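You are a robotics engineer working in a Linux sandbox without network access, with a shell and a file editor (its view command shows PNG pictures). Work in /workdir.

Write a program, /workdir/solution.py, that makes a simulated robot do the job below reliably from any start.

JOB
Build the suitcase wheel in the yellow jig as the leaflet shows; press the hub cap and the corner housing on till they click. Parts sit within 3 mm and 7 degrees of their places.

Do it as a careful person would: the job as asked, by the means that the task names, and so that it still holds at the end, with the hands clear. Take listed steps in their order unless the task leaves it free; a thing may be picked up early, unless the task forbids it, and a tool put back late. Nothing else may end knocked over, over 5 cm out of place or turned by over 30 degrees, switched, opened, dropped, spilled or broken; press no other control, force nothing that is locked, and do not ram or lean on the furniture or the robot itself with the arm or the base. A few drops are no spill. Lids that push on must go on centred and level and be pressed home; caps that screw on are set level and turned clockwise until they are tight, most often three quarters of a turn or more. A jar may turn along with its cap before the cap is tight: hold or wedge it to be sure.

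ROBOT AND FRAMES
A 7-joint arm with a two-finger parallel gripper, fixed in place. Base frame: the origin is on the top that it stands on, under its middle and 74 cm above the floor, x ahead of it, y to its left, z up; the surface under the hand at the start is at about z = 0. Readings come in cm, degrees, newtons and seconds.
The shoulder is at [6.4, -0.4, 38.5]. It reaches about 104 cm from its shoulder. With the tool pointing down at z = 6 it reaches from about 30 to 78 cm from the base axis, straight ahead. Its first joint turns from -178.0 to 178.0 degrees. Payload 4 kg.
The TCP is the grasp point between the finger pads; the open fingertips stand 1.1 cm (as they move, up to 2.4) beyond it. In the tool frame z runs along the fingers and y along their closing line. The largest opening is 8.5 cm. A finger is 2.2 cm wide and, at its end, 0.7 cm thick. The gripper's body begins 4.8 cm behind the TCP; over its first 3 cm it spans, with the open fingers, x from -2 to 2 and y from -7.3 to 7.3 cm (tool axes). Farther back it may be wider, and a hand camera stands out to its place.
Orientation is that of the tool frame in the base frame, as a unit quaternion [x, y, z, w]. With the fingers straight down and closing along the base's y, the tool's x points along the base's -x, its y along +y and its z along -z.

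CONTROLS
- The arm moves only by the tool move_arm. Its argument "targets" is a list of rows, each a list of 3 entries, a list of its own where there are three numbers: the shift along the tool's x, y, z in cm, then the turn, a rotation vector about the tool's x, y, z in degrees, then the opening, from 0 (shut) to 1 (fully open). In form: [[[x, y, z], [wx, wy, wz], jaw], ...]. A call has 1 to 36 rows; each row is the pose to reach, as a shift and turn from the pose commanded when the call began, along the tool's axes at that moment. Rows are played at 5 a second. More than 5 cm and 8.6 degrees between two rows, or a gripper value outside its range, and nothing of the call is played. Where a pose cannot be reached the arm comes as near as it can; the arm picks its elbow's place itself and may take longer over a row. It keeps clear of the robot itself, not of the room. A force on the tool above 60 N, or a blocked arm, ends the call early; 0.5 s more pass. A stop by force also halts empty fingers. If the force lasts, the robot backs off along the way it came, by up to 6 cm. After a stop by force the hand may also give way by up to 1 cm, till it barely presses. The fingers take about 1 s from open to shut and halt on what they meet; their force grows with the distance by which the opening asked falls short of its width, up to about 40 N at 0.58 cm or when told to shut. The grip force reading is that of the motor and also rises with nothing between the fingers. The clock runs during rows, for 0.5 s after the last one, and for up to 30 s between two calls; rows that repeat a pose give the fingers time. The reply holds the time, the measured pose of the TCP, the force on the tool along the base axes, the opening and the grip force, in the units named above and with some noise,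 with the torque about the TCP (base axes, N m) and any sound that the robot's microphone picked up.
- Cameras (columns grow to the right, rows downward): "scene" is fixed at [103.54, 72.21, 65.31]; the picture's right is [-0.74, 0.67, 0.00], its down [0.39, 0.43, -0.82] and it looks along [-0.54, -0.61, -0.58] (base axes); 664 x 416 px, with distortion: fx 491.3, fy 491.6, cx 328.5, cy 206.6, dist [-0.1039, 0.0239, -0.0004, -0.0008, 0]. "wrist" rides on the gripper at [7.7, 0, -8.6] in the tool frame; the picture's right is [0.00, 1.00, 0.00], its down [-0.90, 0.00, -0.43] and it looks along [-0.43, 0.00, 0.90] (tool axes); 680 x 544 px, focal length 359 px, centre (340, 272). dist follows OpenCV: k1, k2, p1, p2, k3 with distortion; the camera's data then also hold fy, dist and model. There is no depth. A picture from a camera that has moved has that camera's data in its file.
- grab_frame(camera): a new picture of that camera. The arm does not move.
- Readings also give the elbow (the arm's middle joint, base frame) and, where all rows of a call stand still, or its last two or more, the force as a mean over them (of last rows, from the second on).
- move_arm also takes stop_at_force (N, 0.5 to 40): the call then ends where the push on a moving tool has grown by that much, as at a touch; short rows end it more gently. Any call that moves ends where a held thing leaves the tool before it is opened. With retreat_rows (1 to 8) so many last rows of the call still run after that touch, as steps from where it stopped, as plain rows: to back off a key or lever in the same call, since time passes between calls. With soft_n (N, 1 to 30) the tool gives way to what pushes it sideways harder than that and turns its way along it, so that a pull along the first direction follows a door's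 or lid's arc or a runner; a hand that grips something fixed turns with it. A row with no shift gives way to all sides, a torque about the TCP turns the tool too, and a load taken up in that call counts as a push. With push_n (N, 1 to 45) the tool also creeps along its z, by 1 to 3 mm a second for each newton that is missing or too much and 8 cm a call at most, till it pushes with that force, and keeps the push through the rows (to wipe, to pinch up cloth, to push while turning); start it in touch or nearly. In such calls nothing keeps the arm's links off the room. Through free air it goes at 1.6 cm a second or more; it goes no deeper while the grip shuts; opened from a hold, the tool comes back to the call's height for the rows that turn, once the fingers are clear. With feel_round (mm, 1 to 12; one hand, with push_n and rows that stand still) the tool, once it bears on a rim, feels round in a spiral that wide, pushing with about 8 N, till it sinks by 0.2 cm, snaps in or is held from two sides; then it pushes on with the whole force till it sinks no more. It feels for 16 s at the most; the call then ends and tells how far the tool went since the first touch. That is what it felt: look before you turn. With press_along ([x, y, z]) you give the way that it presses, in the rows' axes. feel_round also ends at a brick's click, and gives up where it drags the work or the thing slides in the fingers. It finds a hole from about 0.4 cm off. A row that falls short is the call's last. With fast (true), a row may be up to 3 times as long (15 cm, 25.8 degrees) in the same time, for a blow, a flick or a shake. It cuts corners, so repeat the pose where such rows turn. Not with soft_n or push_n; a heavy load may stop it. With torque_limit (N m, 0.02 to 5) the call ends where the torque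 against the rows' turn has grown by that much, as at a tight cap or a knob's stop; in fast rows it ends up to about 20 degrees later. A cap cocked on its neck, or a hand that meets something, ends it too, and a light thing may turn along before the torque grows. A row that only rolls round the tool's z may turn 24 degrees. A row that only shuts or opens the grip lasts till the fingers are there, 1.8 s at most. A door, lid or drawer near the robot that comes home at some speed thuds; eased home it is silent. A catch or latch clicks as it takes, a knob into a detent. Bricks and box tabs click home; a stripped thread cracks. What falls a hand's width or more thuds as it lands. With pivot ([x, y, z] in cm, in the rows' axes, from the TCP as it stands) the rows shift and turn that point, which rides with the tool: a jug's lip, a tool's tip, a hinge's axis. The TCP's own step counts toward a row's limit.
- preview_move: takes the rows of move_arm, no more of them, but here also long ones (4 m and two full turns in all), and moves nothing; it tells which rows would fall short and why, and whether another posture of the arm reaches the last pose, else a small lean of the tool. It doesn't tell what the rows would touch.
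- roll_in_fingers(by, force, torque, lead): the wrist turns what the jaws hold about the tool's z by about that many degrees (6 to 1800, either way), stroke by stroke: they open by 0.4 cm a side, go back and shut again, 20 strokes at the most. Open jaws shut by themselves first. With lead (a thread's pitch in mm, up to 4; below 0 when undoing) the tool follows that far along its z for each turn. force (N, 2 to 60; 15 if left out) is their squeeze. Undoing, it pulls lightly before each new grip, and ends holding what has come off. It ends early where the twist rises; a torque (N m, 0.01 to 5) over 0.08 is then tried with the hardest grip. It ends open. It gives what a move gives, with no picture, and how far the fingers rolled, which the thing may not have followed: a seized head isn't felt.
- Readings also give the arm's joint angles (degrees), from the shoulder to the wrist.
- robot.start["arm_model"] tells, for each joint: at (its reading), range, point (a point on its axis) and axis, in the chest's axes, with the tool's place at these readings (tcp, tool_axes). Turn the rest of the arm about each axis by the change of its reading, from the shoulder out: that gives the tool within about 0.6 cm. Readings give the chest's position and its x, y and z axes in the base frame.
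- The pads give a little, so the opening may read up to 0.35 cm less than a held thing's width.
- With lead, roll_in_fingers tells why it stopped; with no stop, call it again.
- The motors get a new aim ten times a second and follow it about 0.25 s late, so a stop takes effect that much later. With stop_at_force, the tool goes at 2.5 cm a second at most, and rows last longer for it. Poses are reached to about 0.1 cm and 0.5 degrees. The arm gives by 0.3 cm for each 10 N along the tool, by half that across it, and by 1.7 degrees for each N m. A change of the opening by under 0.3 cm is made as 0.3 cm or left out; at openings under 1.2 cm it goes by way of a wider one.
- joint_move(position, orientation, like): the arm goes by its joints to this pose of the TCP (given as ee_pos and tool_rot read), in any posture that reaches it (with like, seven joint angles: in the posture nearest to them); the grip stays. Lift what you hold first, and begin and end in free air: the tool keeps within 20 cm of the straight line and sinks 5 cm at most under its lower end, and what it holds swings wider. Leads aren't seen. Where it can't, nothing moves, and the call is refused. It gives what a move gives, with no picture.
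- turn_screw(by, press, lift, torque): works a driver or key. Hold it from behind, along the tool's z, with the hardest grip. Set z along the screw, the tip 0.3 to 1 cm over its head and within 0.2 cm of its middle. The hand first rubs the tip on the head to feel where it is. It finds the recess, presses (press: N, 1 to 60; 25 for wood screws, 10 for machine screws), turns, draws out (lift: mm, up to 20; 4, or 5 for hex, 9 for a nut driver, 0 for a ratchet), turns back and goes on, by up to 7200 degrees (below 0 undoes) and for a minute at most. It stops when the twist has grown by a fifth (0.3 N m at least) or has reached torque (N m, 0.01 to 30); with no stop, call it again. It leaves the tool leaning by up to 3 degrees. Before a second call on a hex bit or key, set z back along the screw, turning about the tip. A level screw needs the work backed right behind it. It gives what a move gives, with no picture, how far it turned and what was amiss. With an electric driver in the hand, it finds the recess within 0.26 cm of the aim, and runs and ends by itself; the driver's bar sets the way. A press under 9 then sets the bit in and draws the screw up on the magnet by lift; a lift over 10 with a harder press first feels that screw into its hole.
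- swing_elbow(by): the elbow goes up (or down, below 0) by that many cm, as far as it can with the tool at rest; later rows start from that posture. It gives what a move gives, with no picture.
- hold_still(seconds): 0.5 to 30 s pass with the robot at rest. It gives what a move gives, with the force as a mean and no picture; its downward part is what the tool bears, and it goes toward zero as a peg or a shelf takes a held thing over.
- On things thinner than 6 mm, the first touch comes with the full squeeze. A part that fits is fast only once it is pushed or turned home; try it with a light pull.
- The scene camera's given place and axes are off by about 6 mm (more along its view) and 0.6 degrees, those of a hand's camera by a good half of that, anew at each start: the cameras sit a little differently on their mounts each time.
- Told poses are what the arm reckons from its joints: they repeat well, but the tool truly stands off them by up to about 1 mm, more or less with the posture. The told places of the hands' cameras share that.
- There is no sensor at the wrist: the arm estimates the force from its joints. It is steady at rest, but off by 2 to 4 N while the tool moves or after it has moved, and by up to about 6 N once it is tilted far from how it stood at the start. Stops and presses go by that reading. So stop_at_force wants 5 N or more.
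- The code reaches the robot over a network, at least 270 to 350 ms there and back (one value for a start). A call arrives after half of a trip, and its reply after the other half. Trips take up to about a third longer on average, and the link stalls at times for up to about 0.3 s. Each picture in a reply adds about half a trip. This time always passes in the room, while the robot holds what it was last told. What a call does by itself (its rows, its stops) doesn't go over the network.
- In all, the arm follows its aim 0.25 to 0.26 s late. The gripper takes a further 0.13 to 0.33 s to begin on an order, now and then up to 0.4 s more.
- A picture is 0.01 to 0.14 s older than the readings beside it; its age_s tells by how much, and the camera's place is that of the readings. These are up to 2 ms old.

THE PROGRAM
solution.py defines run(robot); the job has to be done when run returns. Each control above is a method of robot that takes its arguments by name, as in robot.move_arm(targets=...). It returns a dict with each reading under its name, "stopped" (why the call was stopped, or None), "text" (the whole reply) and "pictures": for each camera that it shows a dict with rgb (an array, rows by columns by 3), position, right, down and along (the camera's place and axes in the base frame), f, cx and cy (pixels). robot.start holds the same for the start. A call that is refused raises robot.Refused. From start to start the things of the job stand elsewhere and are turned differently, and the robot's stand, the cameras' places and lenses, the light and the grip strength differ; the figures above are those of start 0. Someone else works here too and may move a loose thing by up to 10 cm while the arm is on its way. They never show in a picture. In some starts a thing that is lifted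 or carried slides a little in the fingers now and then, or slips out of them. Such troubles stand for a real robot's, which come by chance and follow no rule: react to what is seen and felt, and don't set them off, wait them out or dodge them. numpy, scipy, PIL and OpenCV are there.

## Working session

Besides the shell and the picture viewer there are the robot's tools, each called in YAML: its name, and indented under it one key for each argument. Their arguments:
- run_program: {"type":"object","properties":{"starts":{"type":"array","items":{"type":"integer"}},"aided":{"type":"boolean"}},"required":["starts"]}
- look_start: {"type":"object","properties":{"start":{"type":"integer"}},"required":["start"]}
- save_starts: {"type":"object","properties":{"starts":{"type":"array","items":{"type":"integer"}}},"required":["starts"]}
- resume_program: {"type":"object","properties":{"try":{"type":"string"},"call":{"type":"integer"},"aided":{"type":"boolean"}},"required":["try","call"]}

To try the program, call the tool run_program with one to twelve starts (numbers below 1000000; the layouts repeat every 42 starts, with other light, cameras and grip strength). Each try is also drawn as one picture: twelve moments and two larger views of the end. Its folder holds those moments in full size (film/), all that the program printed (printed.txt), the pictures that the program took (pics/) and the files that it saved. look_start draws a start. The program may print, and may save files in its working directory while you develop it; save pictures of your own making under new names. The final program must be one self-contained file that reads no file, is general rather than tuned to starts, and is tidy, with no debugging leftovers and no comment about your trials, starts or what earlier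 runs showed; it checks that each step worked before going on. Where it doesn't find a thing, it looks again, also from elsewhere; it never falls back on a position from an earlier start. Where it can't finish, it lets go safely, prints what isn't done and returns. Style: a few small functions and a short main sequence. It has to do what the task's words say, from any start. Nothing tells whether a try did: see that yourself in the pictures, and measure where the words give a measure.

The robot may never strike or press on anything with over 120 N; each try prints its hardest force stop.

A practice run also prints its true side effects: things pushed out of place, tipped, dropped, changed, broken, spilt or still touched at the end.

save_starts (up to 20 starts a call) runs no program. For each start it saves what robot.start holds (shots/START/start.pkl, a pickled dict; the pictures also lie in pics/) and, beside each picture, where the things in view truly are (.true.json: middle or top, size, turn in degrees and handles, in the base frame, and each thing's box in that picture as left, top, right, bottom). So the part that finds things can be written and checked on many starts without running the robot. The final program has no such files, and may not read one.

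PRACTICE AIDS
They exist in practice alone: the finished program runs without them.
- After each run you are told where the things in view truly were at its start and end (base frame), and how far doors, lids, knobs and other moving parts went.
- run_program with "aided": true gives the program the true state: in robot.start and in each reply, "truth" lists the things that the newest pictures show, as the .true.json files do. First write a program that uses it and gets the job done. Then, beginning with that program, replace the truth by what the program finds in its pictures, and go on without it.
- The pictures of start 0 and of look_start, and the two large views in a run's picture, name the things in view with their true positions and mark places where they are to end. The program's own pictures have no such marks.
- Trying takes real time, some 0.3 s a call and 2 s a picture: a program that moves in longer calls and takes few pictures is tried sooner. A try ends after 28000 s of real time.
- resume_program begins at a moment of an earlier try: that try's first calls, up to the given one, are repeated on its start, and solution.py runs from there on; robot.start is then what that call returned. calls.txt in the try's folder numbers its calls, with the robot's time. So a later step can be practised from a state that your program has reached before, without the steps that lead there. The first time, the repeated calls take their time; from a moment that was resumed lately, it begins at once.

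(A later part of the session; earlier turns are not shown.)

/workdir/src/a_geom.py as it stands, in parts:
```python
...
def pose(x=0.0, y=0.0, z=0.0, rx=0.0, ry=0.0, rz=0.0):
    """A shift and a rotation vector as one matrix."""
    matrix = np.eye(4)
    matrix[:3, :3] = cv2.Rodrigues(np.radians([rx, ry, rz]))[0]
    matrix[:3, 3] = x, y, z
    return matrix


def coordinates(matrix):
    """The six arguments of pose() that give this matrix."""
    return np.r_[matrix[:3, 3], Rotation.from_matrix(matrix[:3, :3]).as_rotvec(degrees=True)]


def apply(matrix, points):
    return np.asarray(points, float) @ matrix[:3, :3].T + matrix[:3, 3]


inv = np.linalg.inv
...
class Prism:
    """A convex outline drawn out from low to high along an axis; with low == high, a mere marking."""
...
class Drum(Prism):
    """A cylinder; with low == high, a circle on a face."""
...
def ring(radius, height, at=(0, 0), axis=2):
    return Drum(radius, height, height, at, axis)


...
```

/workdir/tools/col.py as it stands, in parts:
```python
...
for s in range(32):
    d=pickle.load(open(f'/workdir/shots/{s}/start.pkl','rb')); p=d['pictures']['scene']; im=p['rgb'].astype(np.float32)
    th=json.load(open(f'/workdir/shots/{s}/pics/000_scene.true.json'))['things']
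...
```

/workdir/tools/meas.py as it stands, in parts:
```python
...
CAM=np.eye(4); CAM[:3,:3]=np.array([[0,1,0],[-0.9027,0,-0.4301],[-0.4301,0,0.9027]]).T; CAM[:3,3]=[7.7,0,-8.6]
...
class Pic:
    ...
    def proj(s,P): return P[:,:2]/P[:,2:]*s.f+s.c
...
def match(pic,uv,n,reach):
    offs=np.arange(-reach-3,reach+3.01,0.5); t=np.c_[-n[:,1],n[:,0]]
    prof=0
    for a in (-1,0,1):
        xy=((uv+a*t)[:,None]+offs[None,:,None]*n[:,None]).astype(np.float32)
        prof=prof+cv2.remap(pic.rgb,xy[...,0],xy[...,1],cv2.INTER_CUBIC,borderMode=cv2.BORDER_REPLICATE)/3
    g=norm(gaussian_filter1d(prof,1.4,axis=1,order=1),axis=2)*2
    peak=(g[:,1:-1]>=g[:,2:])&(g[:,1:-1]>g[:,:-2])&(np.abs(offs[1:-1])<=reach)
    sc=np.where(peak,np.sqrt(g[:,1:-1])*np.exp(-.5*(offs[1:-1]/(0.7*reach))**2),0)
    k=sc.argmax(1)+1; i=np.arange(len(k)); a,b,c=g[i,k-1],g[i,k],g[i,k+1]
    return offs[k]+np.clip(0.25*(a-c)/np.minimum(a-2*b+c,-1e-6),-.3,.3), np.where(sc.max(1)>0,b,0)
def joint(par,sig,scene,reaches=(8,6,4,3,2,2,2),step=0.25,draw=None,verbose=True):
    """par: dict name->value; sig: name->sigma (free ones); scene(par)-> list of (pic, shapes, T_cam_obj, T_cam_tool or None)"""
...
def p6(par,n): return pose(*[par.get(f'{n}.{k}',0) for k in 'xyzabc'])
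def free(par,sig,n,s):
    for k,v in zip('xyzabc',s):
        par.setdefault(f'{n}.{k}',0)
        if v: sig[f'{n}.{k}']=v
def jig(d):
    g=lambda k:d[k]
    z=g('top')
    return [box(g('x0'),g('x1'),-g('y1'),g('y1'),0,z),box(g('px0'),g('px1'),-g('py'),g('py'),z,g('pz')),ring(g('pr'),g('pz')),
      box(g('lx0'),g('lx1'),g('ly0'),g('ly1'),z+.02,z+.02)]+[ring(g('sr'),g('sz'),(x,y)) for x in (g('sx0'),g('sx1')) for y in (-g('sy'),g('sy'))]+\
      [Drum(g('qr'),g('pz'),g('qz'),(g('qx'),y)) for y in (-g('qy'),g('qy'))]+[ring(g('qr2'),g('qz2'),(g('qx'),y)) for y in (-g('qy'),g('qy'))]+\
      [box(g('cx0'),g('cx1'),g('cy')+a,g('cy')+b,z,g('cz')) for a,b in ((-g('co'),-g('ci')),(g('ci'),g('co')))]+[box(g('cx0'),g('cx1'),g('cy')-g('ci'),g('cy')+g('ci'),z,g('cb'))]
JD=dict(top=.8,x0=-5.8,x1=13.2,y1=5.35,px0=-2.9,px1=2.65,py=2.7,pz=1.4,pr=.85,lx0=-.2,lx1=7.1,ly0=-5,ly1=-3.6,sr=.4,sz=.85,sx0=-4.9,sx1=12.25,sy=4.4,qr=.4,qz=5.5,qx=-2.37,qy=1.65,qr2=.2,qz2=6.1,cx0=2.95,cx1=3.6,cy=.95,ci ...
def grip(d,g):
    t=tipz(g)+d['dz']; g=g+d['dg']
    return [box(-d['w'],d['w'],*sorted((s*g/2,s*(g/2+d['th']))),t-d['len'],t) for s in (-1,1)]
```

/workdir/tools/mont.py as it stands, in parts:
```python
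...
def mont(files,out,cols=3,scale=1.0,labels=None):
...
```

View /workdir/view/a.png

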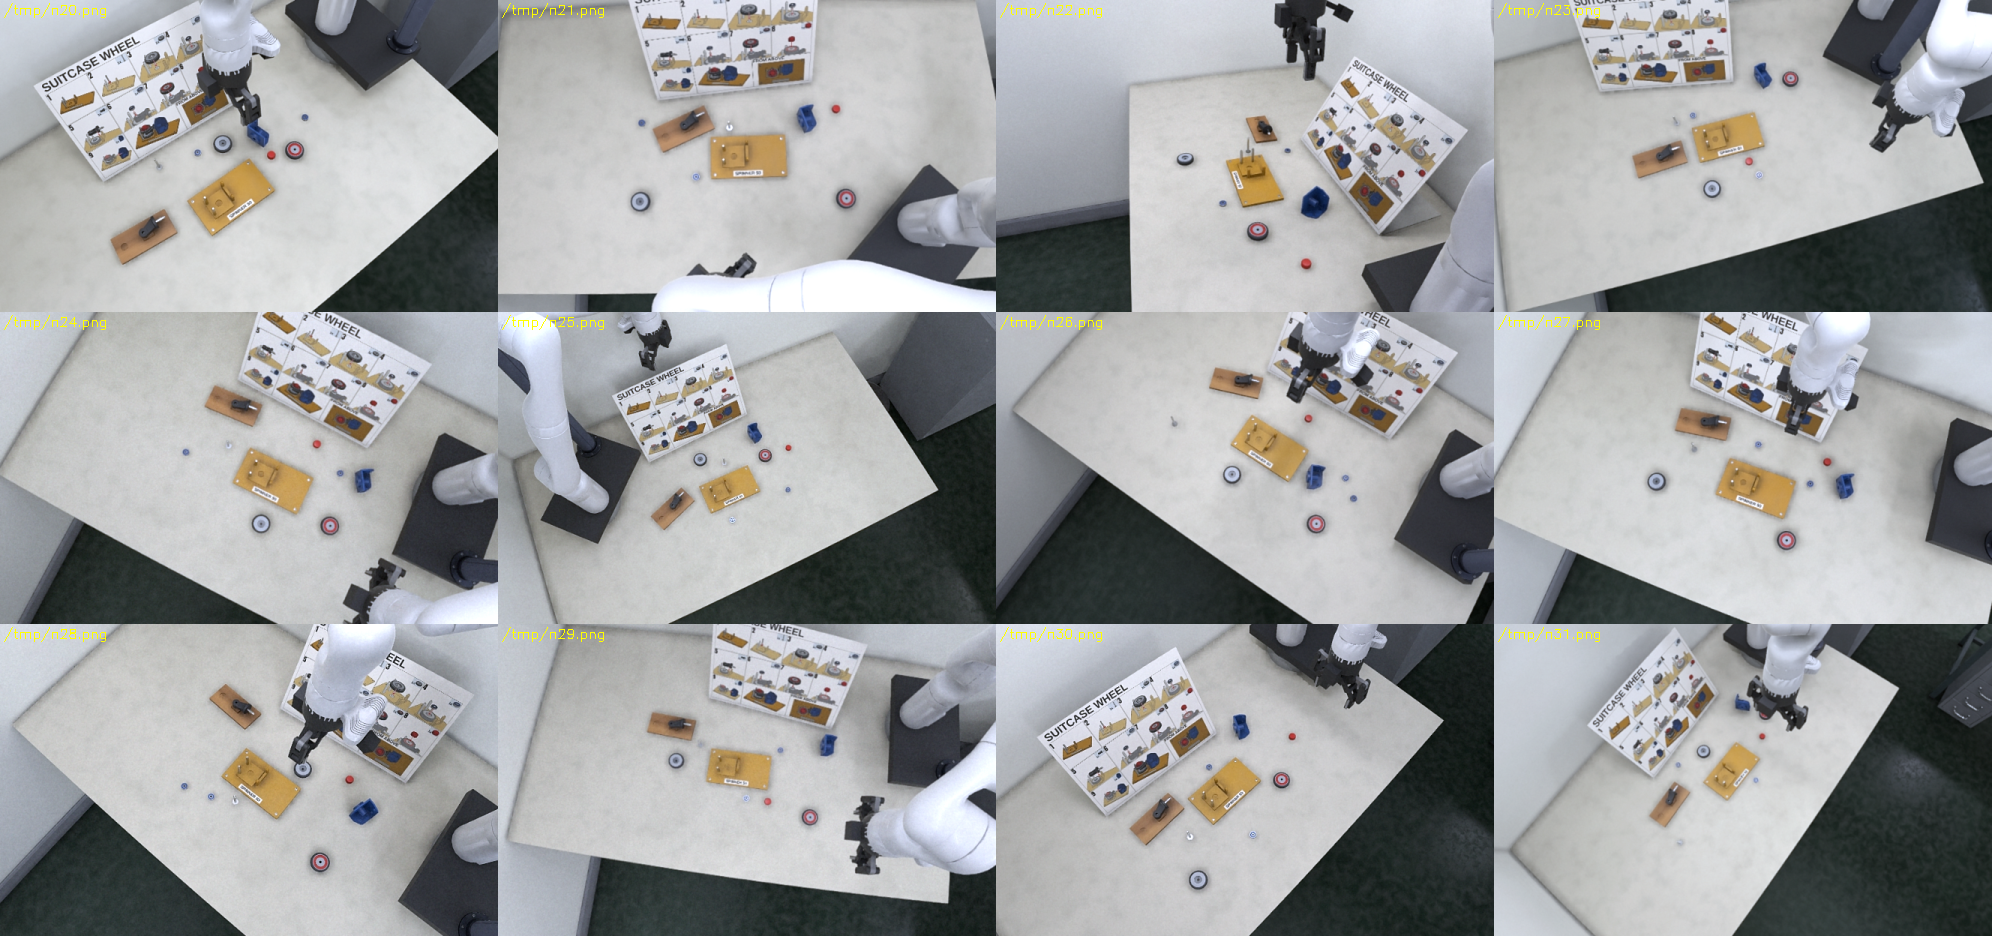

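```bash
cd /workdir
cat > tools/m2.py <<'E'
exec(open('/workdir/tools/meas.py').read())
sys.path.append('/workdir/tools'); from mont import mont
use_ee=len(sys.argv)>1
def init(q):
    tab=np.median(q.rgb[:300].reshape(-1,3),0); n=q.rgb/tab
    m=((n[...,2]<.66*n[...,0])&(n[...,1]>.72*n[...,0])&(n[...,0]>.5)).astype(np.uint8)
    k,lab,st,cen=cv2.connectedComponentsWithStats(m); k=1+np.argmax(st[1:,4]); v,u=np.nonzero(lab==k)
    def back(u,v):
        d=np.c_[(u-q.c[0])/q.f,(v-q.c[1])/q.f,np.ones(len(u))]@q.T[:3,:3].T; return (q.T[:3,3]+d*((.8-q.T[2,3])/d[:,2])[:,None])[:,:2]
    c,sz,a=cv2.minAreaRect(back(u,v).astype(np.float32)); a+=90*(sz[0]<sz[1])
    best=[]
    for a in (a,a+180):
        T=pose(*c,0,rz=a)@pose(-3.75); uv=q.proj(apply(inv(q.T)@T,[[x,y,.8] for x in np.linspace(0,7,15) for y in (-4.8,-4.4,-4)])).astype(int)
        best.append((n[uv[:,1],uv[:,0],2].mean(),T))
    return max(best,key=lambda b:b[0])[1]
S=(1,4,9,14,11)
par=pickle.load(open('/workdir/view/m1.pkl','rb')); par={k:v for k,v in par.items() if '.' not in k}
par.update(dz=0,dg=0,w=1.1,th=.75,len=3.75)
pics={s:[Pic(f'/workdir/runs/006_start{s}/x_jig{k}.pkl',use_ee) for k in range(7)] for s in S}
gp={s:[Pic(f'/workdir/runs/006_start{s}/x_grip{k}.pkl') for k in (100,60,25)] for s in S}
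J={s:init(pics[s][1]) for s in S}
def mk(S,views=True):
  def scene(p):
    sh=jig(p); out=[]
    for s in S:
        M=p6(p,f'm{s}'); F=np.diag([1+p.get(f'f.{s}',0)]*2+[1,1])
        out+=[(q,sh,F@inv(q.T@M@p6(p,f'v{s}_{k}'))@J[s]@p6(p,f'j{s}'),inv(CAM@M)) for k,q in enumerate(pics[s])]
        if views: out+=[(q,grip(p,q.gap),F@inv(CAM@M),None) for q in gp[s]]
    return out
  return scene
for s in S:
    sig={}; free(par,sig,f'm{s}',[.4]*3+[.6]*3); free(par,sig,f'j{s}',[1,1,.1,.1,.1,3])
    par=joint(par,sig,mk([s],False),(16,12,8,6,4,3),step=.5137,verbose=0)
    print(s,coordinates(p6(par,f'm{s}')),coordinates(J[s]@p6(par,f'j{s}')))
sig={k:.2 for k in list(JD)+['dz','dg','w','th','len']}
for s in S:
    free(par,sig,f'm{s}',[.4]*3+[.6]*3); free(par,sig,f'j{s}',[1,1,.1,.1,.1,3]); par[f'f.{s}']=0; sig[f'f.{s}']=.01
D=[]
par=joint(par,sig,mk(S),(6,4,3,2,2),step=.5137,draw=D)
for s in S: print(s,coordinates(p6(par,f'm{s}')),coordinates(J[s]@p6(par,f'j{s}')),round(par[f'f.{s}'],4))
pickle.dump((par,J),open('/workdir/view/m2.pkl','wb'))
mont([D[k] for k in (7,8,9,17,37,38)],'/workdir/view/a.png',3,1)
E
time python3 tools/m2.py ee; time python3 tools/m2.py
```

```text
1 [-0.002  0.085 -0.385  0.149  0.132 -0.197] [  55.952   21.94     0.069   -0.092    0.048 -179.765]
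4 [-0.303 -0.069 -0.638 -0.197 -0.13   0.243] [  55.891   30.309    0.046   -0.019    0.154 -135.357]
9 [ 0.382 -0.188  0.676  0.31  -0.245  0.711] [ 51.003  11.933   0.016  -0.12   -0.076 179.621]
14 [ 0.134 -0.021 -0.231 -0.214 -0.644  0.183] [ 55.991  16.916   0.091  -0.061   0.003 179.881]
11 [ 0.087  0.063  0.529 -0.052 -0.201 -0.225] [33.987 23.095  0.016 -0.038 -0.003 -0.005]
rms 0.334 w 0.69
top=0.708(0.025) x0=-5.981(0.009) x1=13.474(0.016) y1=5.478(0.006) px0=-2.979(0.008) px1=2.675(0.007) py=2.779(0.004) pz=1.335(0.025) pr=0.853(0.004) lx0=-0.275(0.011) lx1=7.259(0.013) ly0=-5.107(0.007) ly1=-3.683(0.005) sr=0.371(0.002) sz=0.832(0.025) sx0=-4.990(0.009) sx1=12.497(0.015) sy=4.498(0.006) qr=0.391(0.002) qz=5.539(0.028) qx=-2.439(0.006) qy=1.702(0.002) qr2=0.200(0.002) qz2=6.137(0.026) cx0=3.006(0.007) cx1=3.682(0.007) cy=1.007(0.003) ci=1.768(0.004) co=2.553(0.005) cz=3.672(0.028) cb=1.818(0.027) dz=0.017(0.022) dg=0.019(0.005) w=1.095(0.004) th=0.664(0.004) len=3.756(0.014)
1 [ 0.003  0.072 -0.466  0.095  0.103 -0.1  ] [  55.966   21.931    0.086   -0.115    0.062 -179.869] -0.0005
4 [-0.326 -0.045 -0.749 -0.179 -0.068  0.149] [  55.896   30.326    0.076   -0.074    0.197 -135.251] 0.0005
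9 [ 0.375 -0.153  0.59   0.373 -0.164  0.344] [ 51.013  11.958   0.043  -0.078  -0.037 179.99 ] -0.0002
14 [ 0.12  -0.007 -0.356 -0.196 -0.611  0.192] [ 56.002  16.92    0.104  -0.022   0.011 179.878] 0.0023
11 [ 0.078  0.092  0.483 -0.008 -0.191 -0.161] [33.97  23.092  0.039 -0.041  0.018 -0.06 ] -0.0018
1 [ 0.045 -0.002 -0.369  0.041  0.015 -0.079] [  55.933   22.008    0.012   -0.125    0.024 -179.902]
4 [-0.262 -0.06  -0.645 -0.178 -0.219  0.231] [  55.828   30.321    0.063    0.006    0.103 -135.378]
9 [ 0.415 -0.188  0.659  0.355 -0.298  0.636] [ 50.955  12.002   0.017  -0.069  -0.012 179.675]
14 [ 0.104 -0.089 -0.2   -0.244 -0.536  0.122] [ 55.924  16.868   0.041  -0.031  -0.06  179.97 ]
11 [ 0.104  0.044  0.457 -0.109 -0.234 -0.26 ] [34.    23.16   0.08  -0.011 -0.032  0.018]
rms 0.329 w 0.7
top=0.717(0.025) x0=-5.969(0.009) x1=13.450(0.016) y1=5.466(0.006) px0=-2.972(0.008) px1=2.671(0.007) py=2.773(0.004) pz=1.337(0.025) pr=0.852(0.004) lx0=-0.272(0.010) lx1=7.245(0.013) ly0=-5.098(0.007) ly1=-3.676(0.005) sr=0.370(0.002) sz=0.838(0.025) sx0=-4.982(0.009) sx1=12.474(0.015) sy=4.491(0.006) qr=0.391(0.002) qz=5.546(0.027) qx=-2.437(0.006) qy=1.700(0.002) qr2=0.201(0.002) qz2=6.126(0.026) cx0=2.998(0.007) cx1=3.676(0.007) cy=1.005(0.003) ci=1.765(0.004) co=2.548(0.005) cz=3.666(0.028) cb=1.815(0.026) dz=0.076(0.022) dg=0.030(0.005) w=1.101(0.004) th=0.664(0.004) len=3.744(0.013)
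1 [ 0.03   0.013 -0.421  0.054  0.025  0.042] [ 55.94   21.997   0.033   0.184  -0.059 179.99 ] -0.0004
4 [-0.298 -0.081 -0.681 -0.233 -0.146  0.286] [  55.835   30.327    0.082    0.001    0.165 -135.403] -0.001
9 [ 0.405 -0.176  0.642  0.372 -0.245  0.512] [ 50.96   12.013   0.041  -0.067  -0.015 179.808] -0.0019
14 [ 0.099 -0.055 -0.311 -0.179 -0.526  0.134] [ 55.93   16.868   0.057   0.027  -0.063 179.96 ] 0.0031
11 [ 0.089  0.083  0.437 -0.03  -0.223 -0.103] [33.989 23.169  0.101  0.     0.039 -0.128] -0.0009
real	0m36.485s
user	0m36.904s
sys	0m0.308s

real	0m37.625s
user	0m38.233s
sys	0m0.132s
```

```bash
cd /workdir
cat > tools/m3.py <<'E'
exec(open('/workdir/tools/meas.py').read())
sys.path.append('/workdir/tools'); from mont import mont
M=pose(0.02,0.03,-0.44,0.07,0.05,0)
L=lambda *n:[Pic(f'/workdir/runs/005_start1/x_{k}.pkl') for k in n]
D=[]
def go(name,model,dims,T0,pics,fixed=(),show=(0,1),yaw=0,zs=0.03,reach=(6,4,3)):
    par=dict(dims); sig={}; free(par,sig,'o',[.5,.5,zs,0,0,yaw])
    def scene(p):
        sh=model(type('D',(),p)); return [(q,sh,inv(q.T@M@p6(p,f'v{k}'))@T0@p6(p,'o'),inv(CAM@M)) for k,q in enumerate(pics)]
    par=joint(par,sig,scene,reach,step=.1137,verbose=0)
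    for k in range(len(pics)): free(par,sig,f'v{k}',[.03]*3+[0]*3)
    sig.update({k:.1 for k in dims if k not in fixed}); d=[]
    print(name); par=joint(par,sig,scene,(4,3,3,2,2),step=.1137,draw=d); print(coordinates(T0@p6(par,'o')))
    D.extend(d[k] for k in show)
which=sys.argv[1]
if which=='a':
  go('pin',lambda d:[Drum(d.hr,0,d.hz),Drum(d.r,d.hz,d.z1),Drum(d.r2,d.z2,d.z3),ring(d.tr,d.tz)],dict(hr=.8,hz=.2,r=.3,z1=4.7,r2=.3,z2=4.9,z3=5.1,tr=.12,tz=5.45),pose(63.1,30,0),L('pin0','pin1','jig6','jig5'),show=(0,2))
  go('wheelG',lambda d:[Drum(d.R,d.a,d.b),ring(d.r1,d.h),ring(d.r2,d.h),ring(d.r3,d.h3)],dict(R=2.5,a=.3,b=1.0,r1=2.05,r2=1.0,r3=.33,h=1.3,h3=.8),pose(73.3,16,0),L('wheelG','jig2','jig6','jig3'),show=(0,2))
  go('wheelR',lambda d:[Drum(d.R,d.a,d.b),ring(d.r1,d.h),ring(d.r2,d.h),ring(d.r3,d.h),ring(d.r4,d.h)],dict(R=2.5,a=.3,b=1.0,r1=2.05,r2=1.85,r3=1.25,r4=.33,h=1.3),pose(35.1,31.5,0),L('wheelR','cap1','hous1'),show=(0,))
  go('bearing',lambda d:[Drum(d.R,0,d.h),ring(d.r1,d.h),ring(d.r2,d.h),ring(d.r3,d.h)],dict(R=.95,h=.6,r1=.8,r2=.52,r3=.32),pose(46.3,34.3,0),L('cap','cap1','jig0','jig1'),show=(0,))
  go('cap',lambda d:[Drum(d.R,0,d.h),ring(d.r1,d.h1)],dict(R=1.1,h=.9,r1=.95,h1=1.1),pose(51.1,35.4,0),L('cap','cap1','jig0','jig1','jig2'),show=(0,4))
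  mont(D,'/workdir/view/a.png',4,.8)
else:
  def fork(d): return [Drum(d.er,-d.eh,d.eh),ring(d.hr,d.eh),Prism([(0.3,d.y0),(d.c0,d.y1),(d.c0,d.y2),(0.3,d.y3)],-d.bh,d.bh),Drum(d.cr,d.c1,d.c2,(d.sy,0),0),ring(d.cr0,d.c0,(d.sy,0),0),Drum(d.sr,d.c2,d.s1,(d.sy,0),0),ring(d.tr0,d.t0,(d.sy,0),0),ring(d.tr,d.t1,(d.sy,0),0)]
  go('fork',fork,dict(er=1.08,eh=.8,hr=.33,y0=-.85,y1=-.3,y2=2.1,y3=.75,bh=.75,c0=2.95,c1=3.15,c2=3.85,cr=1.7,cr0=1.5,sy=1.0,sr=.35,s1=5.4,tr0=.35,t0=5.75,tr=.15,t1=6.15),pose(59.8,9.17,2.5,rz=-178),L('fork0','fork1','fork2','fork3','fork4','jig0'),show=(0,1,2,3),yaw=3)
  def hous(d): return [Drum(d.br,0,d.b1,axis=0),ring(d.hr,0,axis=0),Prism([(-d.w,-d.w),(d.w,-d.w),(d.w,d.w),(-d.w,d.w)],d.b1,d.p1,0),Drum(d.tr,d.p1,d.t1,axis=0),ring(d.hr,d.t1,axis=0),
     Prism([(d.p1,-d.w),(d.x1,-d.w),(d.x2,d.y2),(d.x3,d.y3),(d.x3,d.w),(d.p1,d.w)],-d.w,-d.wi),
     Prism([(-d.w,d.p1),(d.w,d.p1),(d.w,d.x1),(-d.y2,d.x2),(-d.y3,d.x3),(-d.w,d.x3)],d.wi,d.w,1)]
  go('housing',hous,dict(br=1.6,b1=.7,p1=1.1,hr=.38,w=2.8,wi=2.4,tr=.8,t1=3.1,x1=2.8,x2=4.6,y2=-1.6,x3=4.8,y3=-1.0),pose(30.05,13.7,2.8,rz=171),L('hous0','hous1','hous2','hous3','hous4','hous5'),show=(0,1,2,3,4,5),yaw=5,reach=(12,10,8,6,4))
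  mont(D,'/workdir/view/a.png',4,.8)
E
time python3 tools/m3.py a; cp view/a.png view/b.png; time python3 tools/m3.py b
```

```text
pin
rms 0.303 w 0.76
hr=0.800(0.004) hz=0.218(0.015) r=0.293(0.002) z1=4.771(0.024) r2=0.297(0.006) z2=4.906(0.020) z3=5.109(0.019) tr=0.161(0.008) tz=5.369(0.018)
[63.047 30.013  0.054  0.     0.     0.   ]
wheelG
rms 0.366 w 0.69
R=2.462(0.006) a=0.168(0.033) b=1.072(0.032) r1=1.998(0.005) r2=0.978(0.007) r3=0.330(0.100) h=1.276(0.032) h3=0.800(0.100)
[73.296 16.077 -0.037  0.     0.     0.   ]
fork
rms 0.414 w 0.57
er=1.059(0.003) eh=0.782(0.006) hr=0.297(0.006) y0=-0.983(0.010) y1=-0.300(0.011) y2=2.126(0.013) y3=0.764(0.013) bh=0.713(0.006) c0=3.002(0.006) c1=3.195(0.007) c2=3.808(0.007) cr=1.657(0.005) cr0=1.509(0.013) sy=0.996(0.009) sr=0.390(0.004) s1=5.410(0.010) tr0=0.294(0.015) t0=5.742(0.011) tr=0.197(0.016) t1=6.182(0.013)
[  59.855    9.243    2.484   -0.      -0.    -177.841]
housing
rms 0.354 w 0.68
br=1.602(0.007) b1=0.605(0.004) p1=0.984(0.004) hr=0.432(0.015) w=2.774(0.004) wi=2.415(0.006) tr=0.845(0.005) t1=2.987(0.007) x1=2.607(0.014) x2=4.600(0.016) y2=-1.647(0.013) x3=4.761(0.008) y3=-1.141(0.031)
[ 29.969  13.536   2.774   0.      0.    171.76 ]Traceback (most recent call last):
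  File "/workdir/tools/m3.py", line 19, in <module>
    go('wheelR',lambda d:[Drum(d.R,d.a,d.b),ring(d.r1,d.h),ring(d.r2,d.h),ring(d.r3,d.h),ring(d.r4,d.h)],dict(R=2.5,a=.3,b=1.0,r1=2.05,r2=1.85,r3=1.25,r4=.33,h=1.3),pose(35.1,31.5,0),L('wheelR','cap1','hous1'),show=(0,))
    ~~^^^^^^^^^^^^^^^^^^^^^^^^^^^^^^^^^^^^^^^^^^^^^^^^^^^^^^^^^^^^^^^^^^^^^^^^^^^^^^^^^^^^^^^^^^^^^^^^^^^^^^^^^^^^^^^^^^^^^^^^^^^^^^^^^^^^^^^^^^^^^^^^^^^^^^^^^^^^^^^^^^^^^^^^^^^^^^^^^^^^^^^^^^^^^^^^^^^^^^^^^^^^^^^^^^^^^^
  File "/workdir/tools/m3.py", line 10, in go
    par=joint(par,sig,scene,reach,step=.1137,verbose=0)
  File "<string>", line 52, in joint
  File "<string>", line 33, in match
cv2.error: OpenCV(4.12.0) /io/opencv/modules/imgproc/src/imgwarp.cpp:1703: error: (-215:Assertion failed) !_map1.empty() in function 'remap'


real	0m1.083s
user	0m1.172s
sys	0m0.072s

real	0m3.786s
user	0m4.945s
sys	0m0.060s
```

```bash
cd /workdir; cp view/a.png view/c.png; sed -i "s/L('wheelR','cap1','hous1')/L('wheelR')/" tools/m3.py; python3 tools/m3.py a | tail -12; python3 -c "
import cv2,numpy as np
a=cv2.imread('view/a.png');b=cv2.imread('view/c.png');w=max(a.shape[1],b.shape[1])
P=lambda i:np.pad(i,((0,0),(0,w-i.shape[1]),(0,0)))
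m=np.vstack([P(a),P(b)]);cv2.imwrite('view/a.png',cv2.resize(m,None,fx=.8,fy=.8,interpolation=cv2.INTER_AREA));print(m.shape)"
```

```text
wheelR
rms 0.219 w 0.88
R=2.524(0.014) a=0.413(0.074) b=0.922(0.063) r1=2.026(0.011) r2=1.851(0.010) r3=1.221(0.008) r4=0.325(0.010) h=1.258(0.060)
[35.139 31.622 -0.126  0.     0.     0.   ]
bearing
rms 0.293 w 0.79
R=0.917(0.004) h=0.629(0.018) r1=0.784(0.004) r2=0.487(0.004) r3=0.303(0.006)
[46.247 34.375 -0.044  0.     0.     0.   ]
cap
rms 0.317 w 0.7
R=1.079(0.004) h=0.826(0.017) r1=0.951(0.004) h1=1.052(0.012)
[51.045 35.503 -0.068  0.     0.     0.   ]
(2407, 1856, 3)
```

View /workdir/view/a.png

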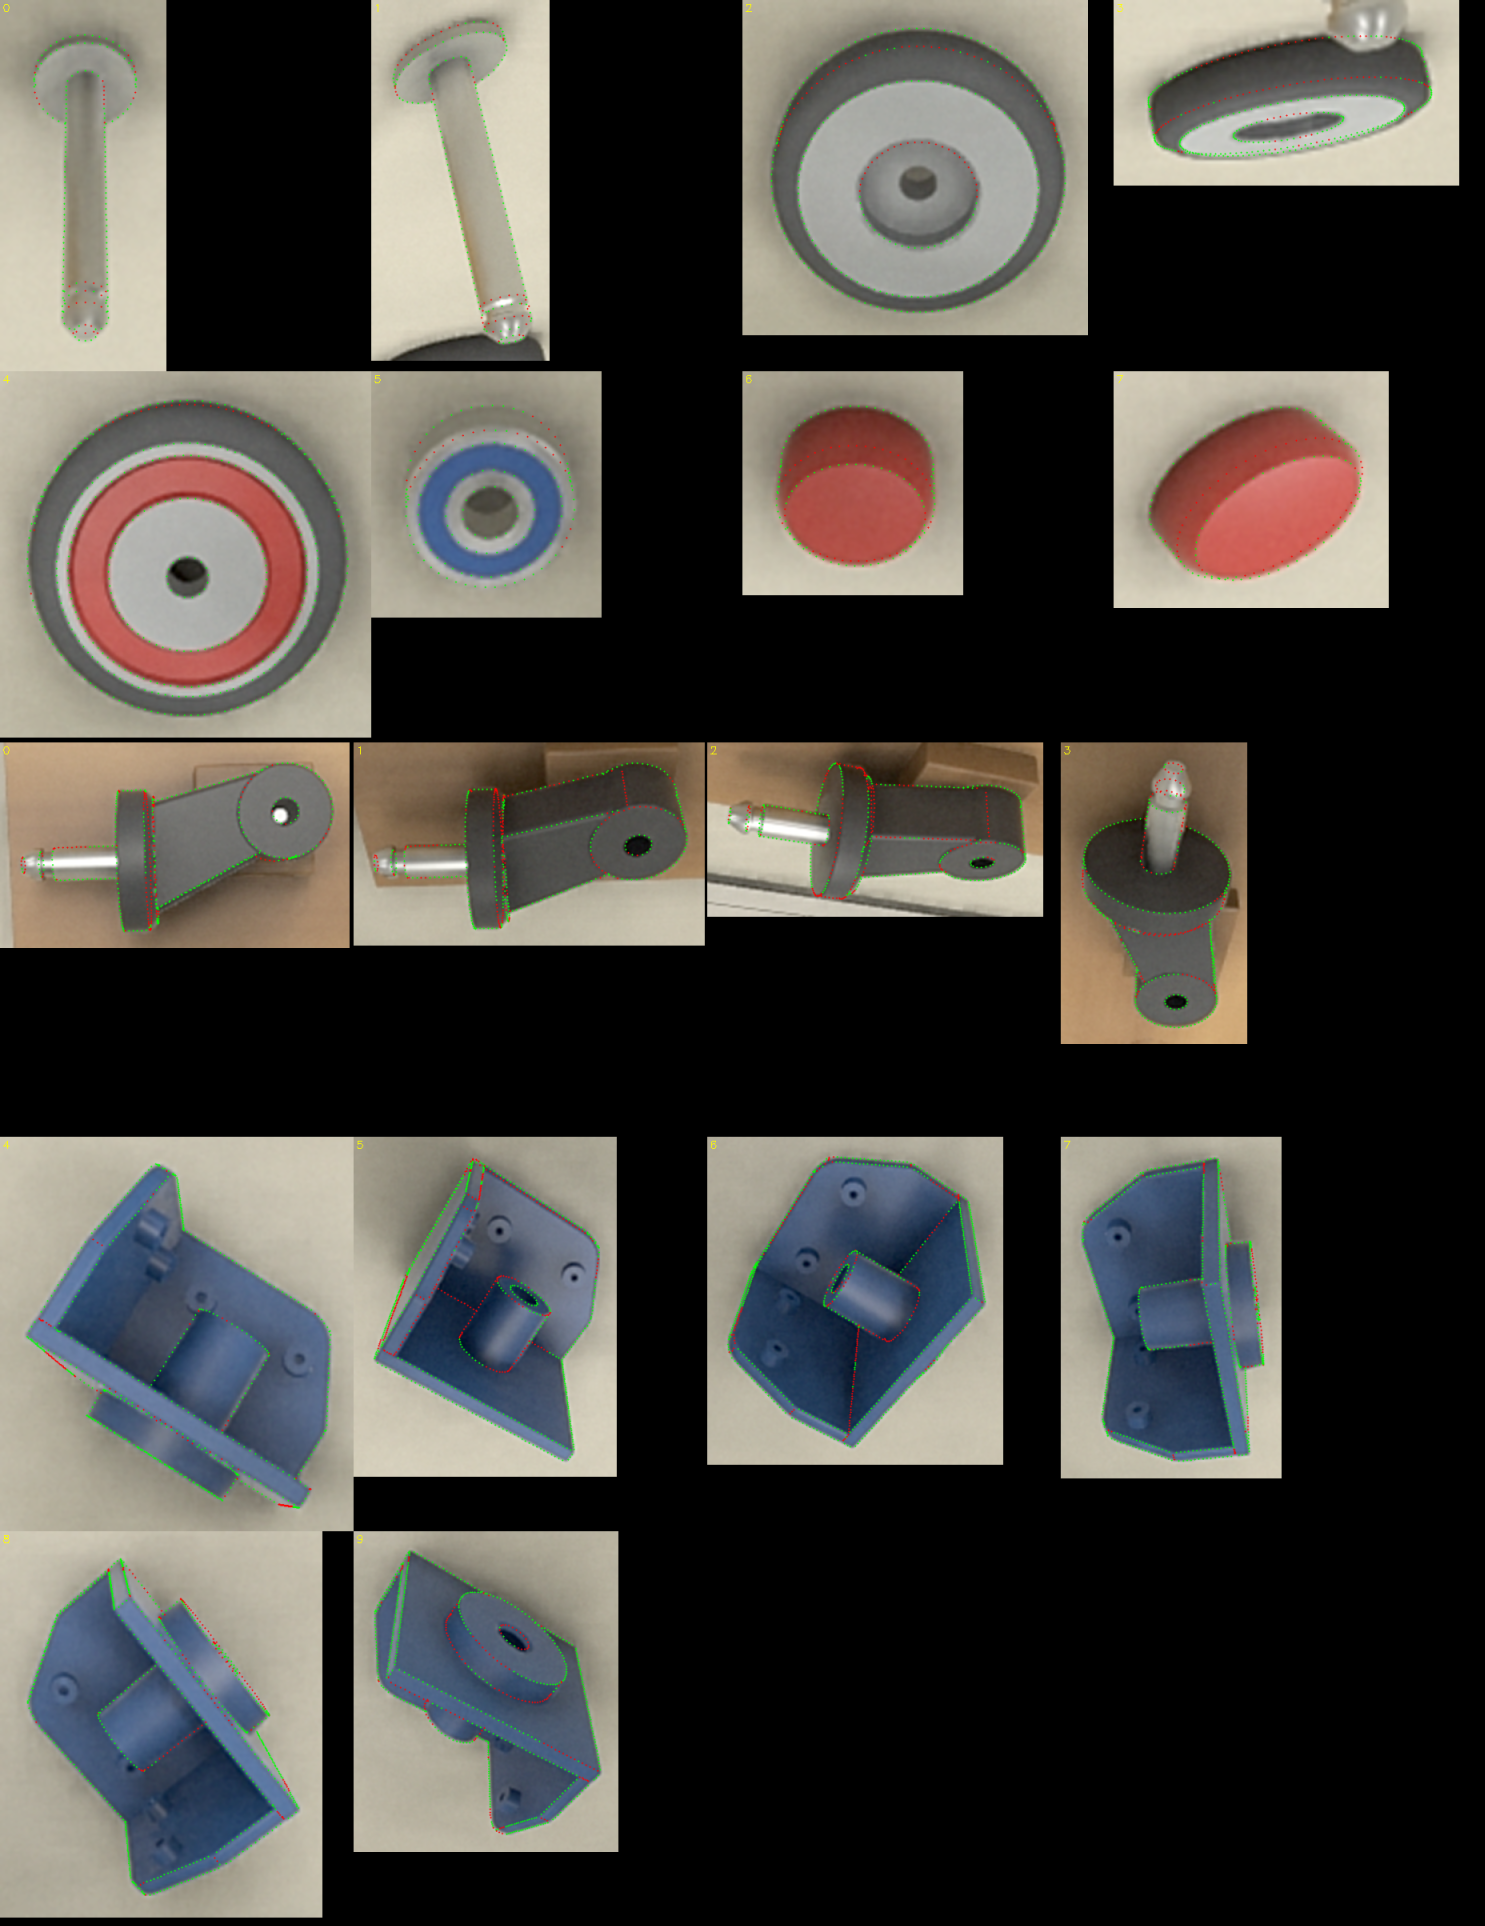

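```bash
cd /workdir
python3 - <<'E'
exec(open('/workdir/tools/meas.py').read())
for s in (4,14):
  for n in ['grip100','grip0']+[f'jig{k}' for k in range(7)]:
    q=Pic(f'runs/006_start{s}/x_{n}.pkl'); l=q.d['last']; T=q.T@inv(CAM)
    R=Rotation.from_quat(l['tool_rot']).as_matrix()
    print(s,n,T[:3,3]-l['ee_pos'],Rotation.from_matrix(T[:3,:3]@R.T).as_rotvec(degrees=True),np.round(l['joint angles']))
E
sed -e 's|g=norm(gaussian_filter1d(prof,1.4,axis=1,order=1),axis=2)\*2|g=norm(gaussian_filter1d(prof,1.4,axis=1,order=1),axis=2)*2; gl=norm(gaussian_filter1d((np.clip(prof,0,None)/255)**2.2,1.4,axis=1,order=1),axis=2); g0=g; g=gl*1000|' -e 's|np.where(sc.max(1)>0,b,0)|np.where(sc.max(1)>0,g0[i,k],0)|' tools/meas.py > tools/measl.py; sed 's/meas.py/measl.py/' tools/m3.py > /tmp/m3.py; python3 /tmp/m3.py a;  python3 /tmp/m3.py b
```

```text
4 grip100 [-0.041  0.005 -0.013] [0.066 0.063 0.042] [ 22.  36. -14.  70.   8.  76. 174.]
4 grip0 [-0.052 -0.005 -0.014] [0.069 0.069 0.04 ] [ 22.  36. -14.  70.   8.  75. 174.]
4 jig0 [-0.038 -0.017  0.01 ] [0.047 0.109 0.051] [ 17.  53. -22.  81.  23.  51. 163.]
4 jig1 [-0.046  0.034 -0.017] [0.049 0.089 0.055] [ 14.  42. -26.  84.  20.  59. 164.]
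4 jig2 [-0.083  0.009 -0.002] [-0.036  0.09   0.018] [  -2.   87. -100.   82.   88.  100.  176.]
4 jig3 [-0.063  0.038  0.018] [-0.022  0.127 -0.044] [ -4.  88. -96.  82.  89.  96.  62.]
4 jig4 [-0.056 -0.001  0.02 ] [ 0.124  0.147 -0.035] [-14.  90. -89. 117. 114.  82. 105.]
4 jig5 [-0.074  0.032  0.005] [ 0.049  0.073 -0.071] [ 18.  88. -86.  30.  79. 109. 161.]
4 jig6 [-0.085  0.    -0.005] [0.037 0.241 0.036] [ -5.  78. -81.  86.  77.  82.  -9.]
14 grip100 [-0.04  -0.051 -0.014] [0.062 0.012 0.033] [ 11.  29. -11.  81.   6.  71. 176.]
14 grip0 [-0.036 -0.078 -0.033] [ 0.038 -0.006  0.01 ] [ 11.  29. -11.  81.   6.  70. 175.]
14 jig0 [-0.006 -0.041  0.019] [ 0.044 -0.02  -0.062] [  5.  48. -22.  93.  24.  44. 161.]
14 jig1 [-0.024 -0.07  -0.009] [ 0.023  0.078 -0.049] [  2.  36. -26.  94.  19.  54. 164.]
14 jig2 [-0.044 -0.028  0.012] [-0.102  0.07   0.051] [ -16.   94. -108.   94.   93.  108.  175.]
14 jig3 [-0.065 -0.092 -0.022] [0.025 0.009 0.112] [-20.  86. -93.  93.  86.  93.  55.]
14 jig4 [-0.047 -0.044 -0.004] [-0.032  0.076 -0.058] [-27.  86. -86. 126. 114.  82.  96.]
14 jig5 [-0.012 -0.05   0.004] [-0.01  -0.063  0.015] [ -3.  86. -84.  52.  73. 105. 148.]
14 jig6 [-0.082 -0.083  0.011] [-0.012  0.061  0.031] [-18.  65. -67.  96.  66.  66. -10.]
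pin
rms 0.293 w 0.77
hr=0.799(0.004) hz=0.214(0.015) r=0.296(0.002) z1=4.777(0.024) r2=0.303(0.006) z2=4.905(0.020) z3=5.099(0.019) tr=0.159(0.008) tz=5.360(0.018)
[63.048 30.013  0.058  0.     0.     0.   ]
wheelG
rms 0.404 w 0.65
R=2.461(0.006) a=0.112(0.033) b=1.102(0.032) r1=1.990(0.005) r2=1.005(0.006) r3=0.330(0.100) h=1.269(0.032) h3=0.800(0.100)
[73.292 16.078 -0.019  0.     0.     0.   ]
wheelR
rms 0.221 w 0.88
R=2.525(0.014) a=0.405(0.074) b=0.926(0.063) r1=2.014(0.011) r2=1.856(0.010) r3=1.210(0.008) r4=0.335(0.010) h=1.261(0.060)
[35.131 31.617 -0.096  0.     0.     0.   ]
bearing
rms 0.287 w 0.8
R=0.913(0.004) h=0.639(0.018) r1=0.788(0.004) r2=0.482(0.004) r3=0.311(0.005)
[46.248 34.372 -0.047  0.     0.     0.   ]
cap
rms 0.308 w 0.72
R=1.089(0.004) h=0.833(0.017) r1=0.951(0.004) h1=1.063(0.012)
[51.043 35.501 -0.063  0.     0.     0.   ]
fork
rms 0.424 w 0.56
er=1.064(0.003) eh=0.786(0.006) hr=0.311(0.006) y0=-0.987(0.011) y1=-0.300(0.011) y2=2.119(0.013) y3=0.754(0.013) bh=0.734(0.006) c0=3.000(0.006) c1=3.196(0.007) c2=3.813(0.007) cr=1.666(0.005) cr0=1.507(0.013) sy=0.994(0.009) sr=0.383(0.005) s1=5.410(0.011) tr0=0.286(0.015) t0=5.748(0.011) tr=0.190(0.015) t1=6.193(0.013)
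[  59.855    9.244    2.49    -0.      -0.    -177.802]
housing
rms 0.346 w 0.68
br=1.603(0.007) b1=0.610(0.004) p1=0.981(0.004) hr=0.482(0.016) w=2.779(0.004) wi=2.419(0.005) tr=0.841(0.005) t1=2.986(0.007) x1=2.612(0.014) x2=4.612(0.016) y2=-1.651(0.013) x3=4.782(0.008) y3=-1.131(0.029)
[ 29.973  13.536   2.78    0.      0.    171.771]
```

```bash
cd /workdir
cat > tools/leaf.py <<'E'
exec(open('/workdir/tools/col.py').read().split('rows=[]')[0])
L=[]
for s in range(32):
    th=[t for c in('scene','wrist') for t in json.load(open(f'/workdir/shots/{s}/pics/000_{c}.true.json'))['things'] if 'leaf' in t['name']]
    if th:
        d=pickle.load(open(f'/workdir/shots/{s}/start.pkl','rb')); L.append((s,d['pictures'],pose(*th[0]['centre'][:2],0,rz=th[0]['yaw'])@pose(0,-9.65)))
u,v=np.meshgrid(np.arange(-23,23,.1),np.arange(32,-2,-.1))
def tex(p,T,lean,dy=0):
    P=np.c_[u.ravel(),dy+v.ravel()*np.sin(np.radians(lean)),v.ravel()*np.cos(np.radians(lean))]
    uv=proj(p,apply(T,P)).reshape(*u.shape,2).astype(np.float32); im=cv2.remap(p['rgb'],uv[...,0],uv[...,1],1).astype(np.float32)
    im[im.sum(2)==0]=np.nan; return im/np.nanpercentile(im[20:320,20:440].reshape(-1,3),75,axis=0)
import warnings; warnings.simplefilter('ignore')
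best=[]
for lean in (24,27,30,33,36):
    A=np.array([tex(p['scene'],T,lean) for s,p,T in L]); m=np.nanmedian(A,0); best.append((np.nanstd(m[30:310,30:430]),lean,m)); print(lean,best[-1][0])
m=max(best,key=lambda b:b[0])[2]
a=np.clip(np.nan_to_num(m)[...,::-1]*220,0,255).astype(np.uint8); a=cv2.resize(a,None,fx=2,fy=2)
for x in range(-20,21,5): cv2.putText(a,str(x),((x+23)*20,670),0,.4,(0,0,255)); cv2.line(a,((x+23)*20,640),((x+23)*20,660),(0,0,255))
for y in range(0,31,5): cv2.putText(a,str(y),(0,(32-y)*20),0,.4,(0,0,255)); cv2.line(a,(20,(32-y)*20),(40,(32-y)*20),(0,0,255))
# base plate: median top view at heights
u,v=np.meshgrid(np.arange(-30,30,.15),np.arange(30,-30,-.15)); out=[]
P=[pickle.load(open(f'/workdir/shots/{s}/start.pkl','rb'))['pictures']['scene'] for s in range(32)]
for z in (6,8,10,12):
    A=[]
    for p in P:
        uv=proj(p,np.c_[u.ravel(),v.ravel(),0*u.ravel()+z]).reshape(*u.shape,2).astype(np.float32); im=cv2.remap(p['rgb'],uv[...,0],uv[...,1],1).astype(np.float32); im[im.sum(2)==0]=np.nan; A.append(im)
    b=np.nan_to_num(np.nanmean(A,0))[...,::-1].astype(np.uint8).copy(); cv2.putText(b,str(z),(5,15),0,.5,(0,255,255))
    for k in range(-20,21,10): cv2.line(b,(int((k+30)/.15),0),(int((k+30)/.15),400),(0,90,0)); cv2.line(b,(0,int((k+30)/.15)),(400,int((k+30)/.15)),(0,90,0))
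    out.append(b)
b=np.vstack([np.hstack(out[:2]),np.hstack(out[2:])]); cv2.imwrite('/workdir/view/a.png',np.hstack([np.pad(a,((0,120),(0,0),(0,0))),b]))
E
python3 tools/leaf.py
```

```text
24 0.21701337
27 0.21660931
30 0.21593416
33 0.21447231
36 0.21294852
```

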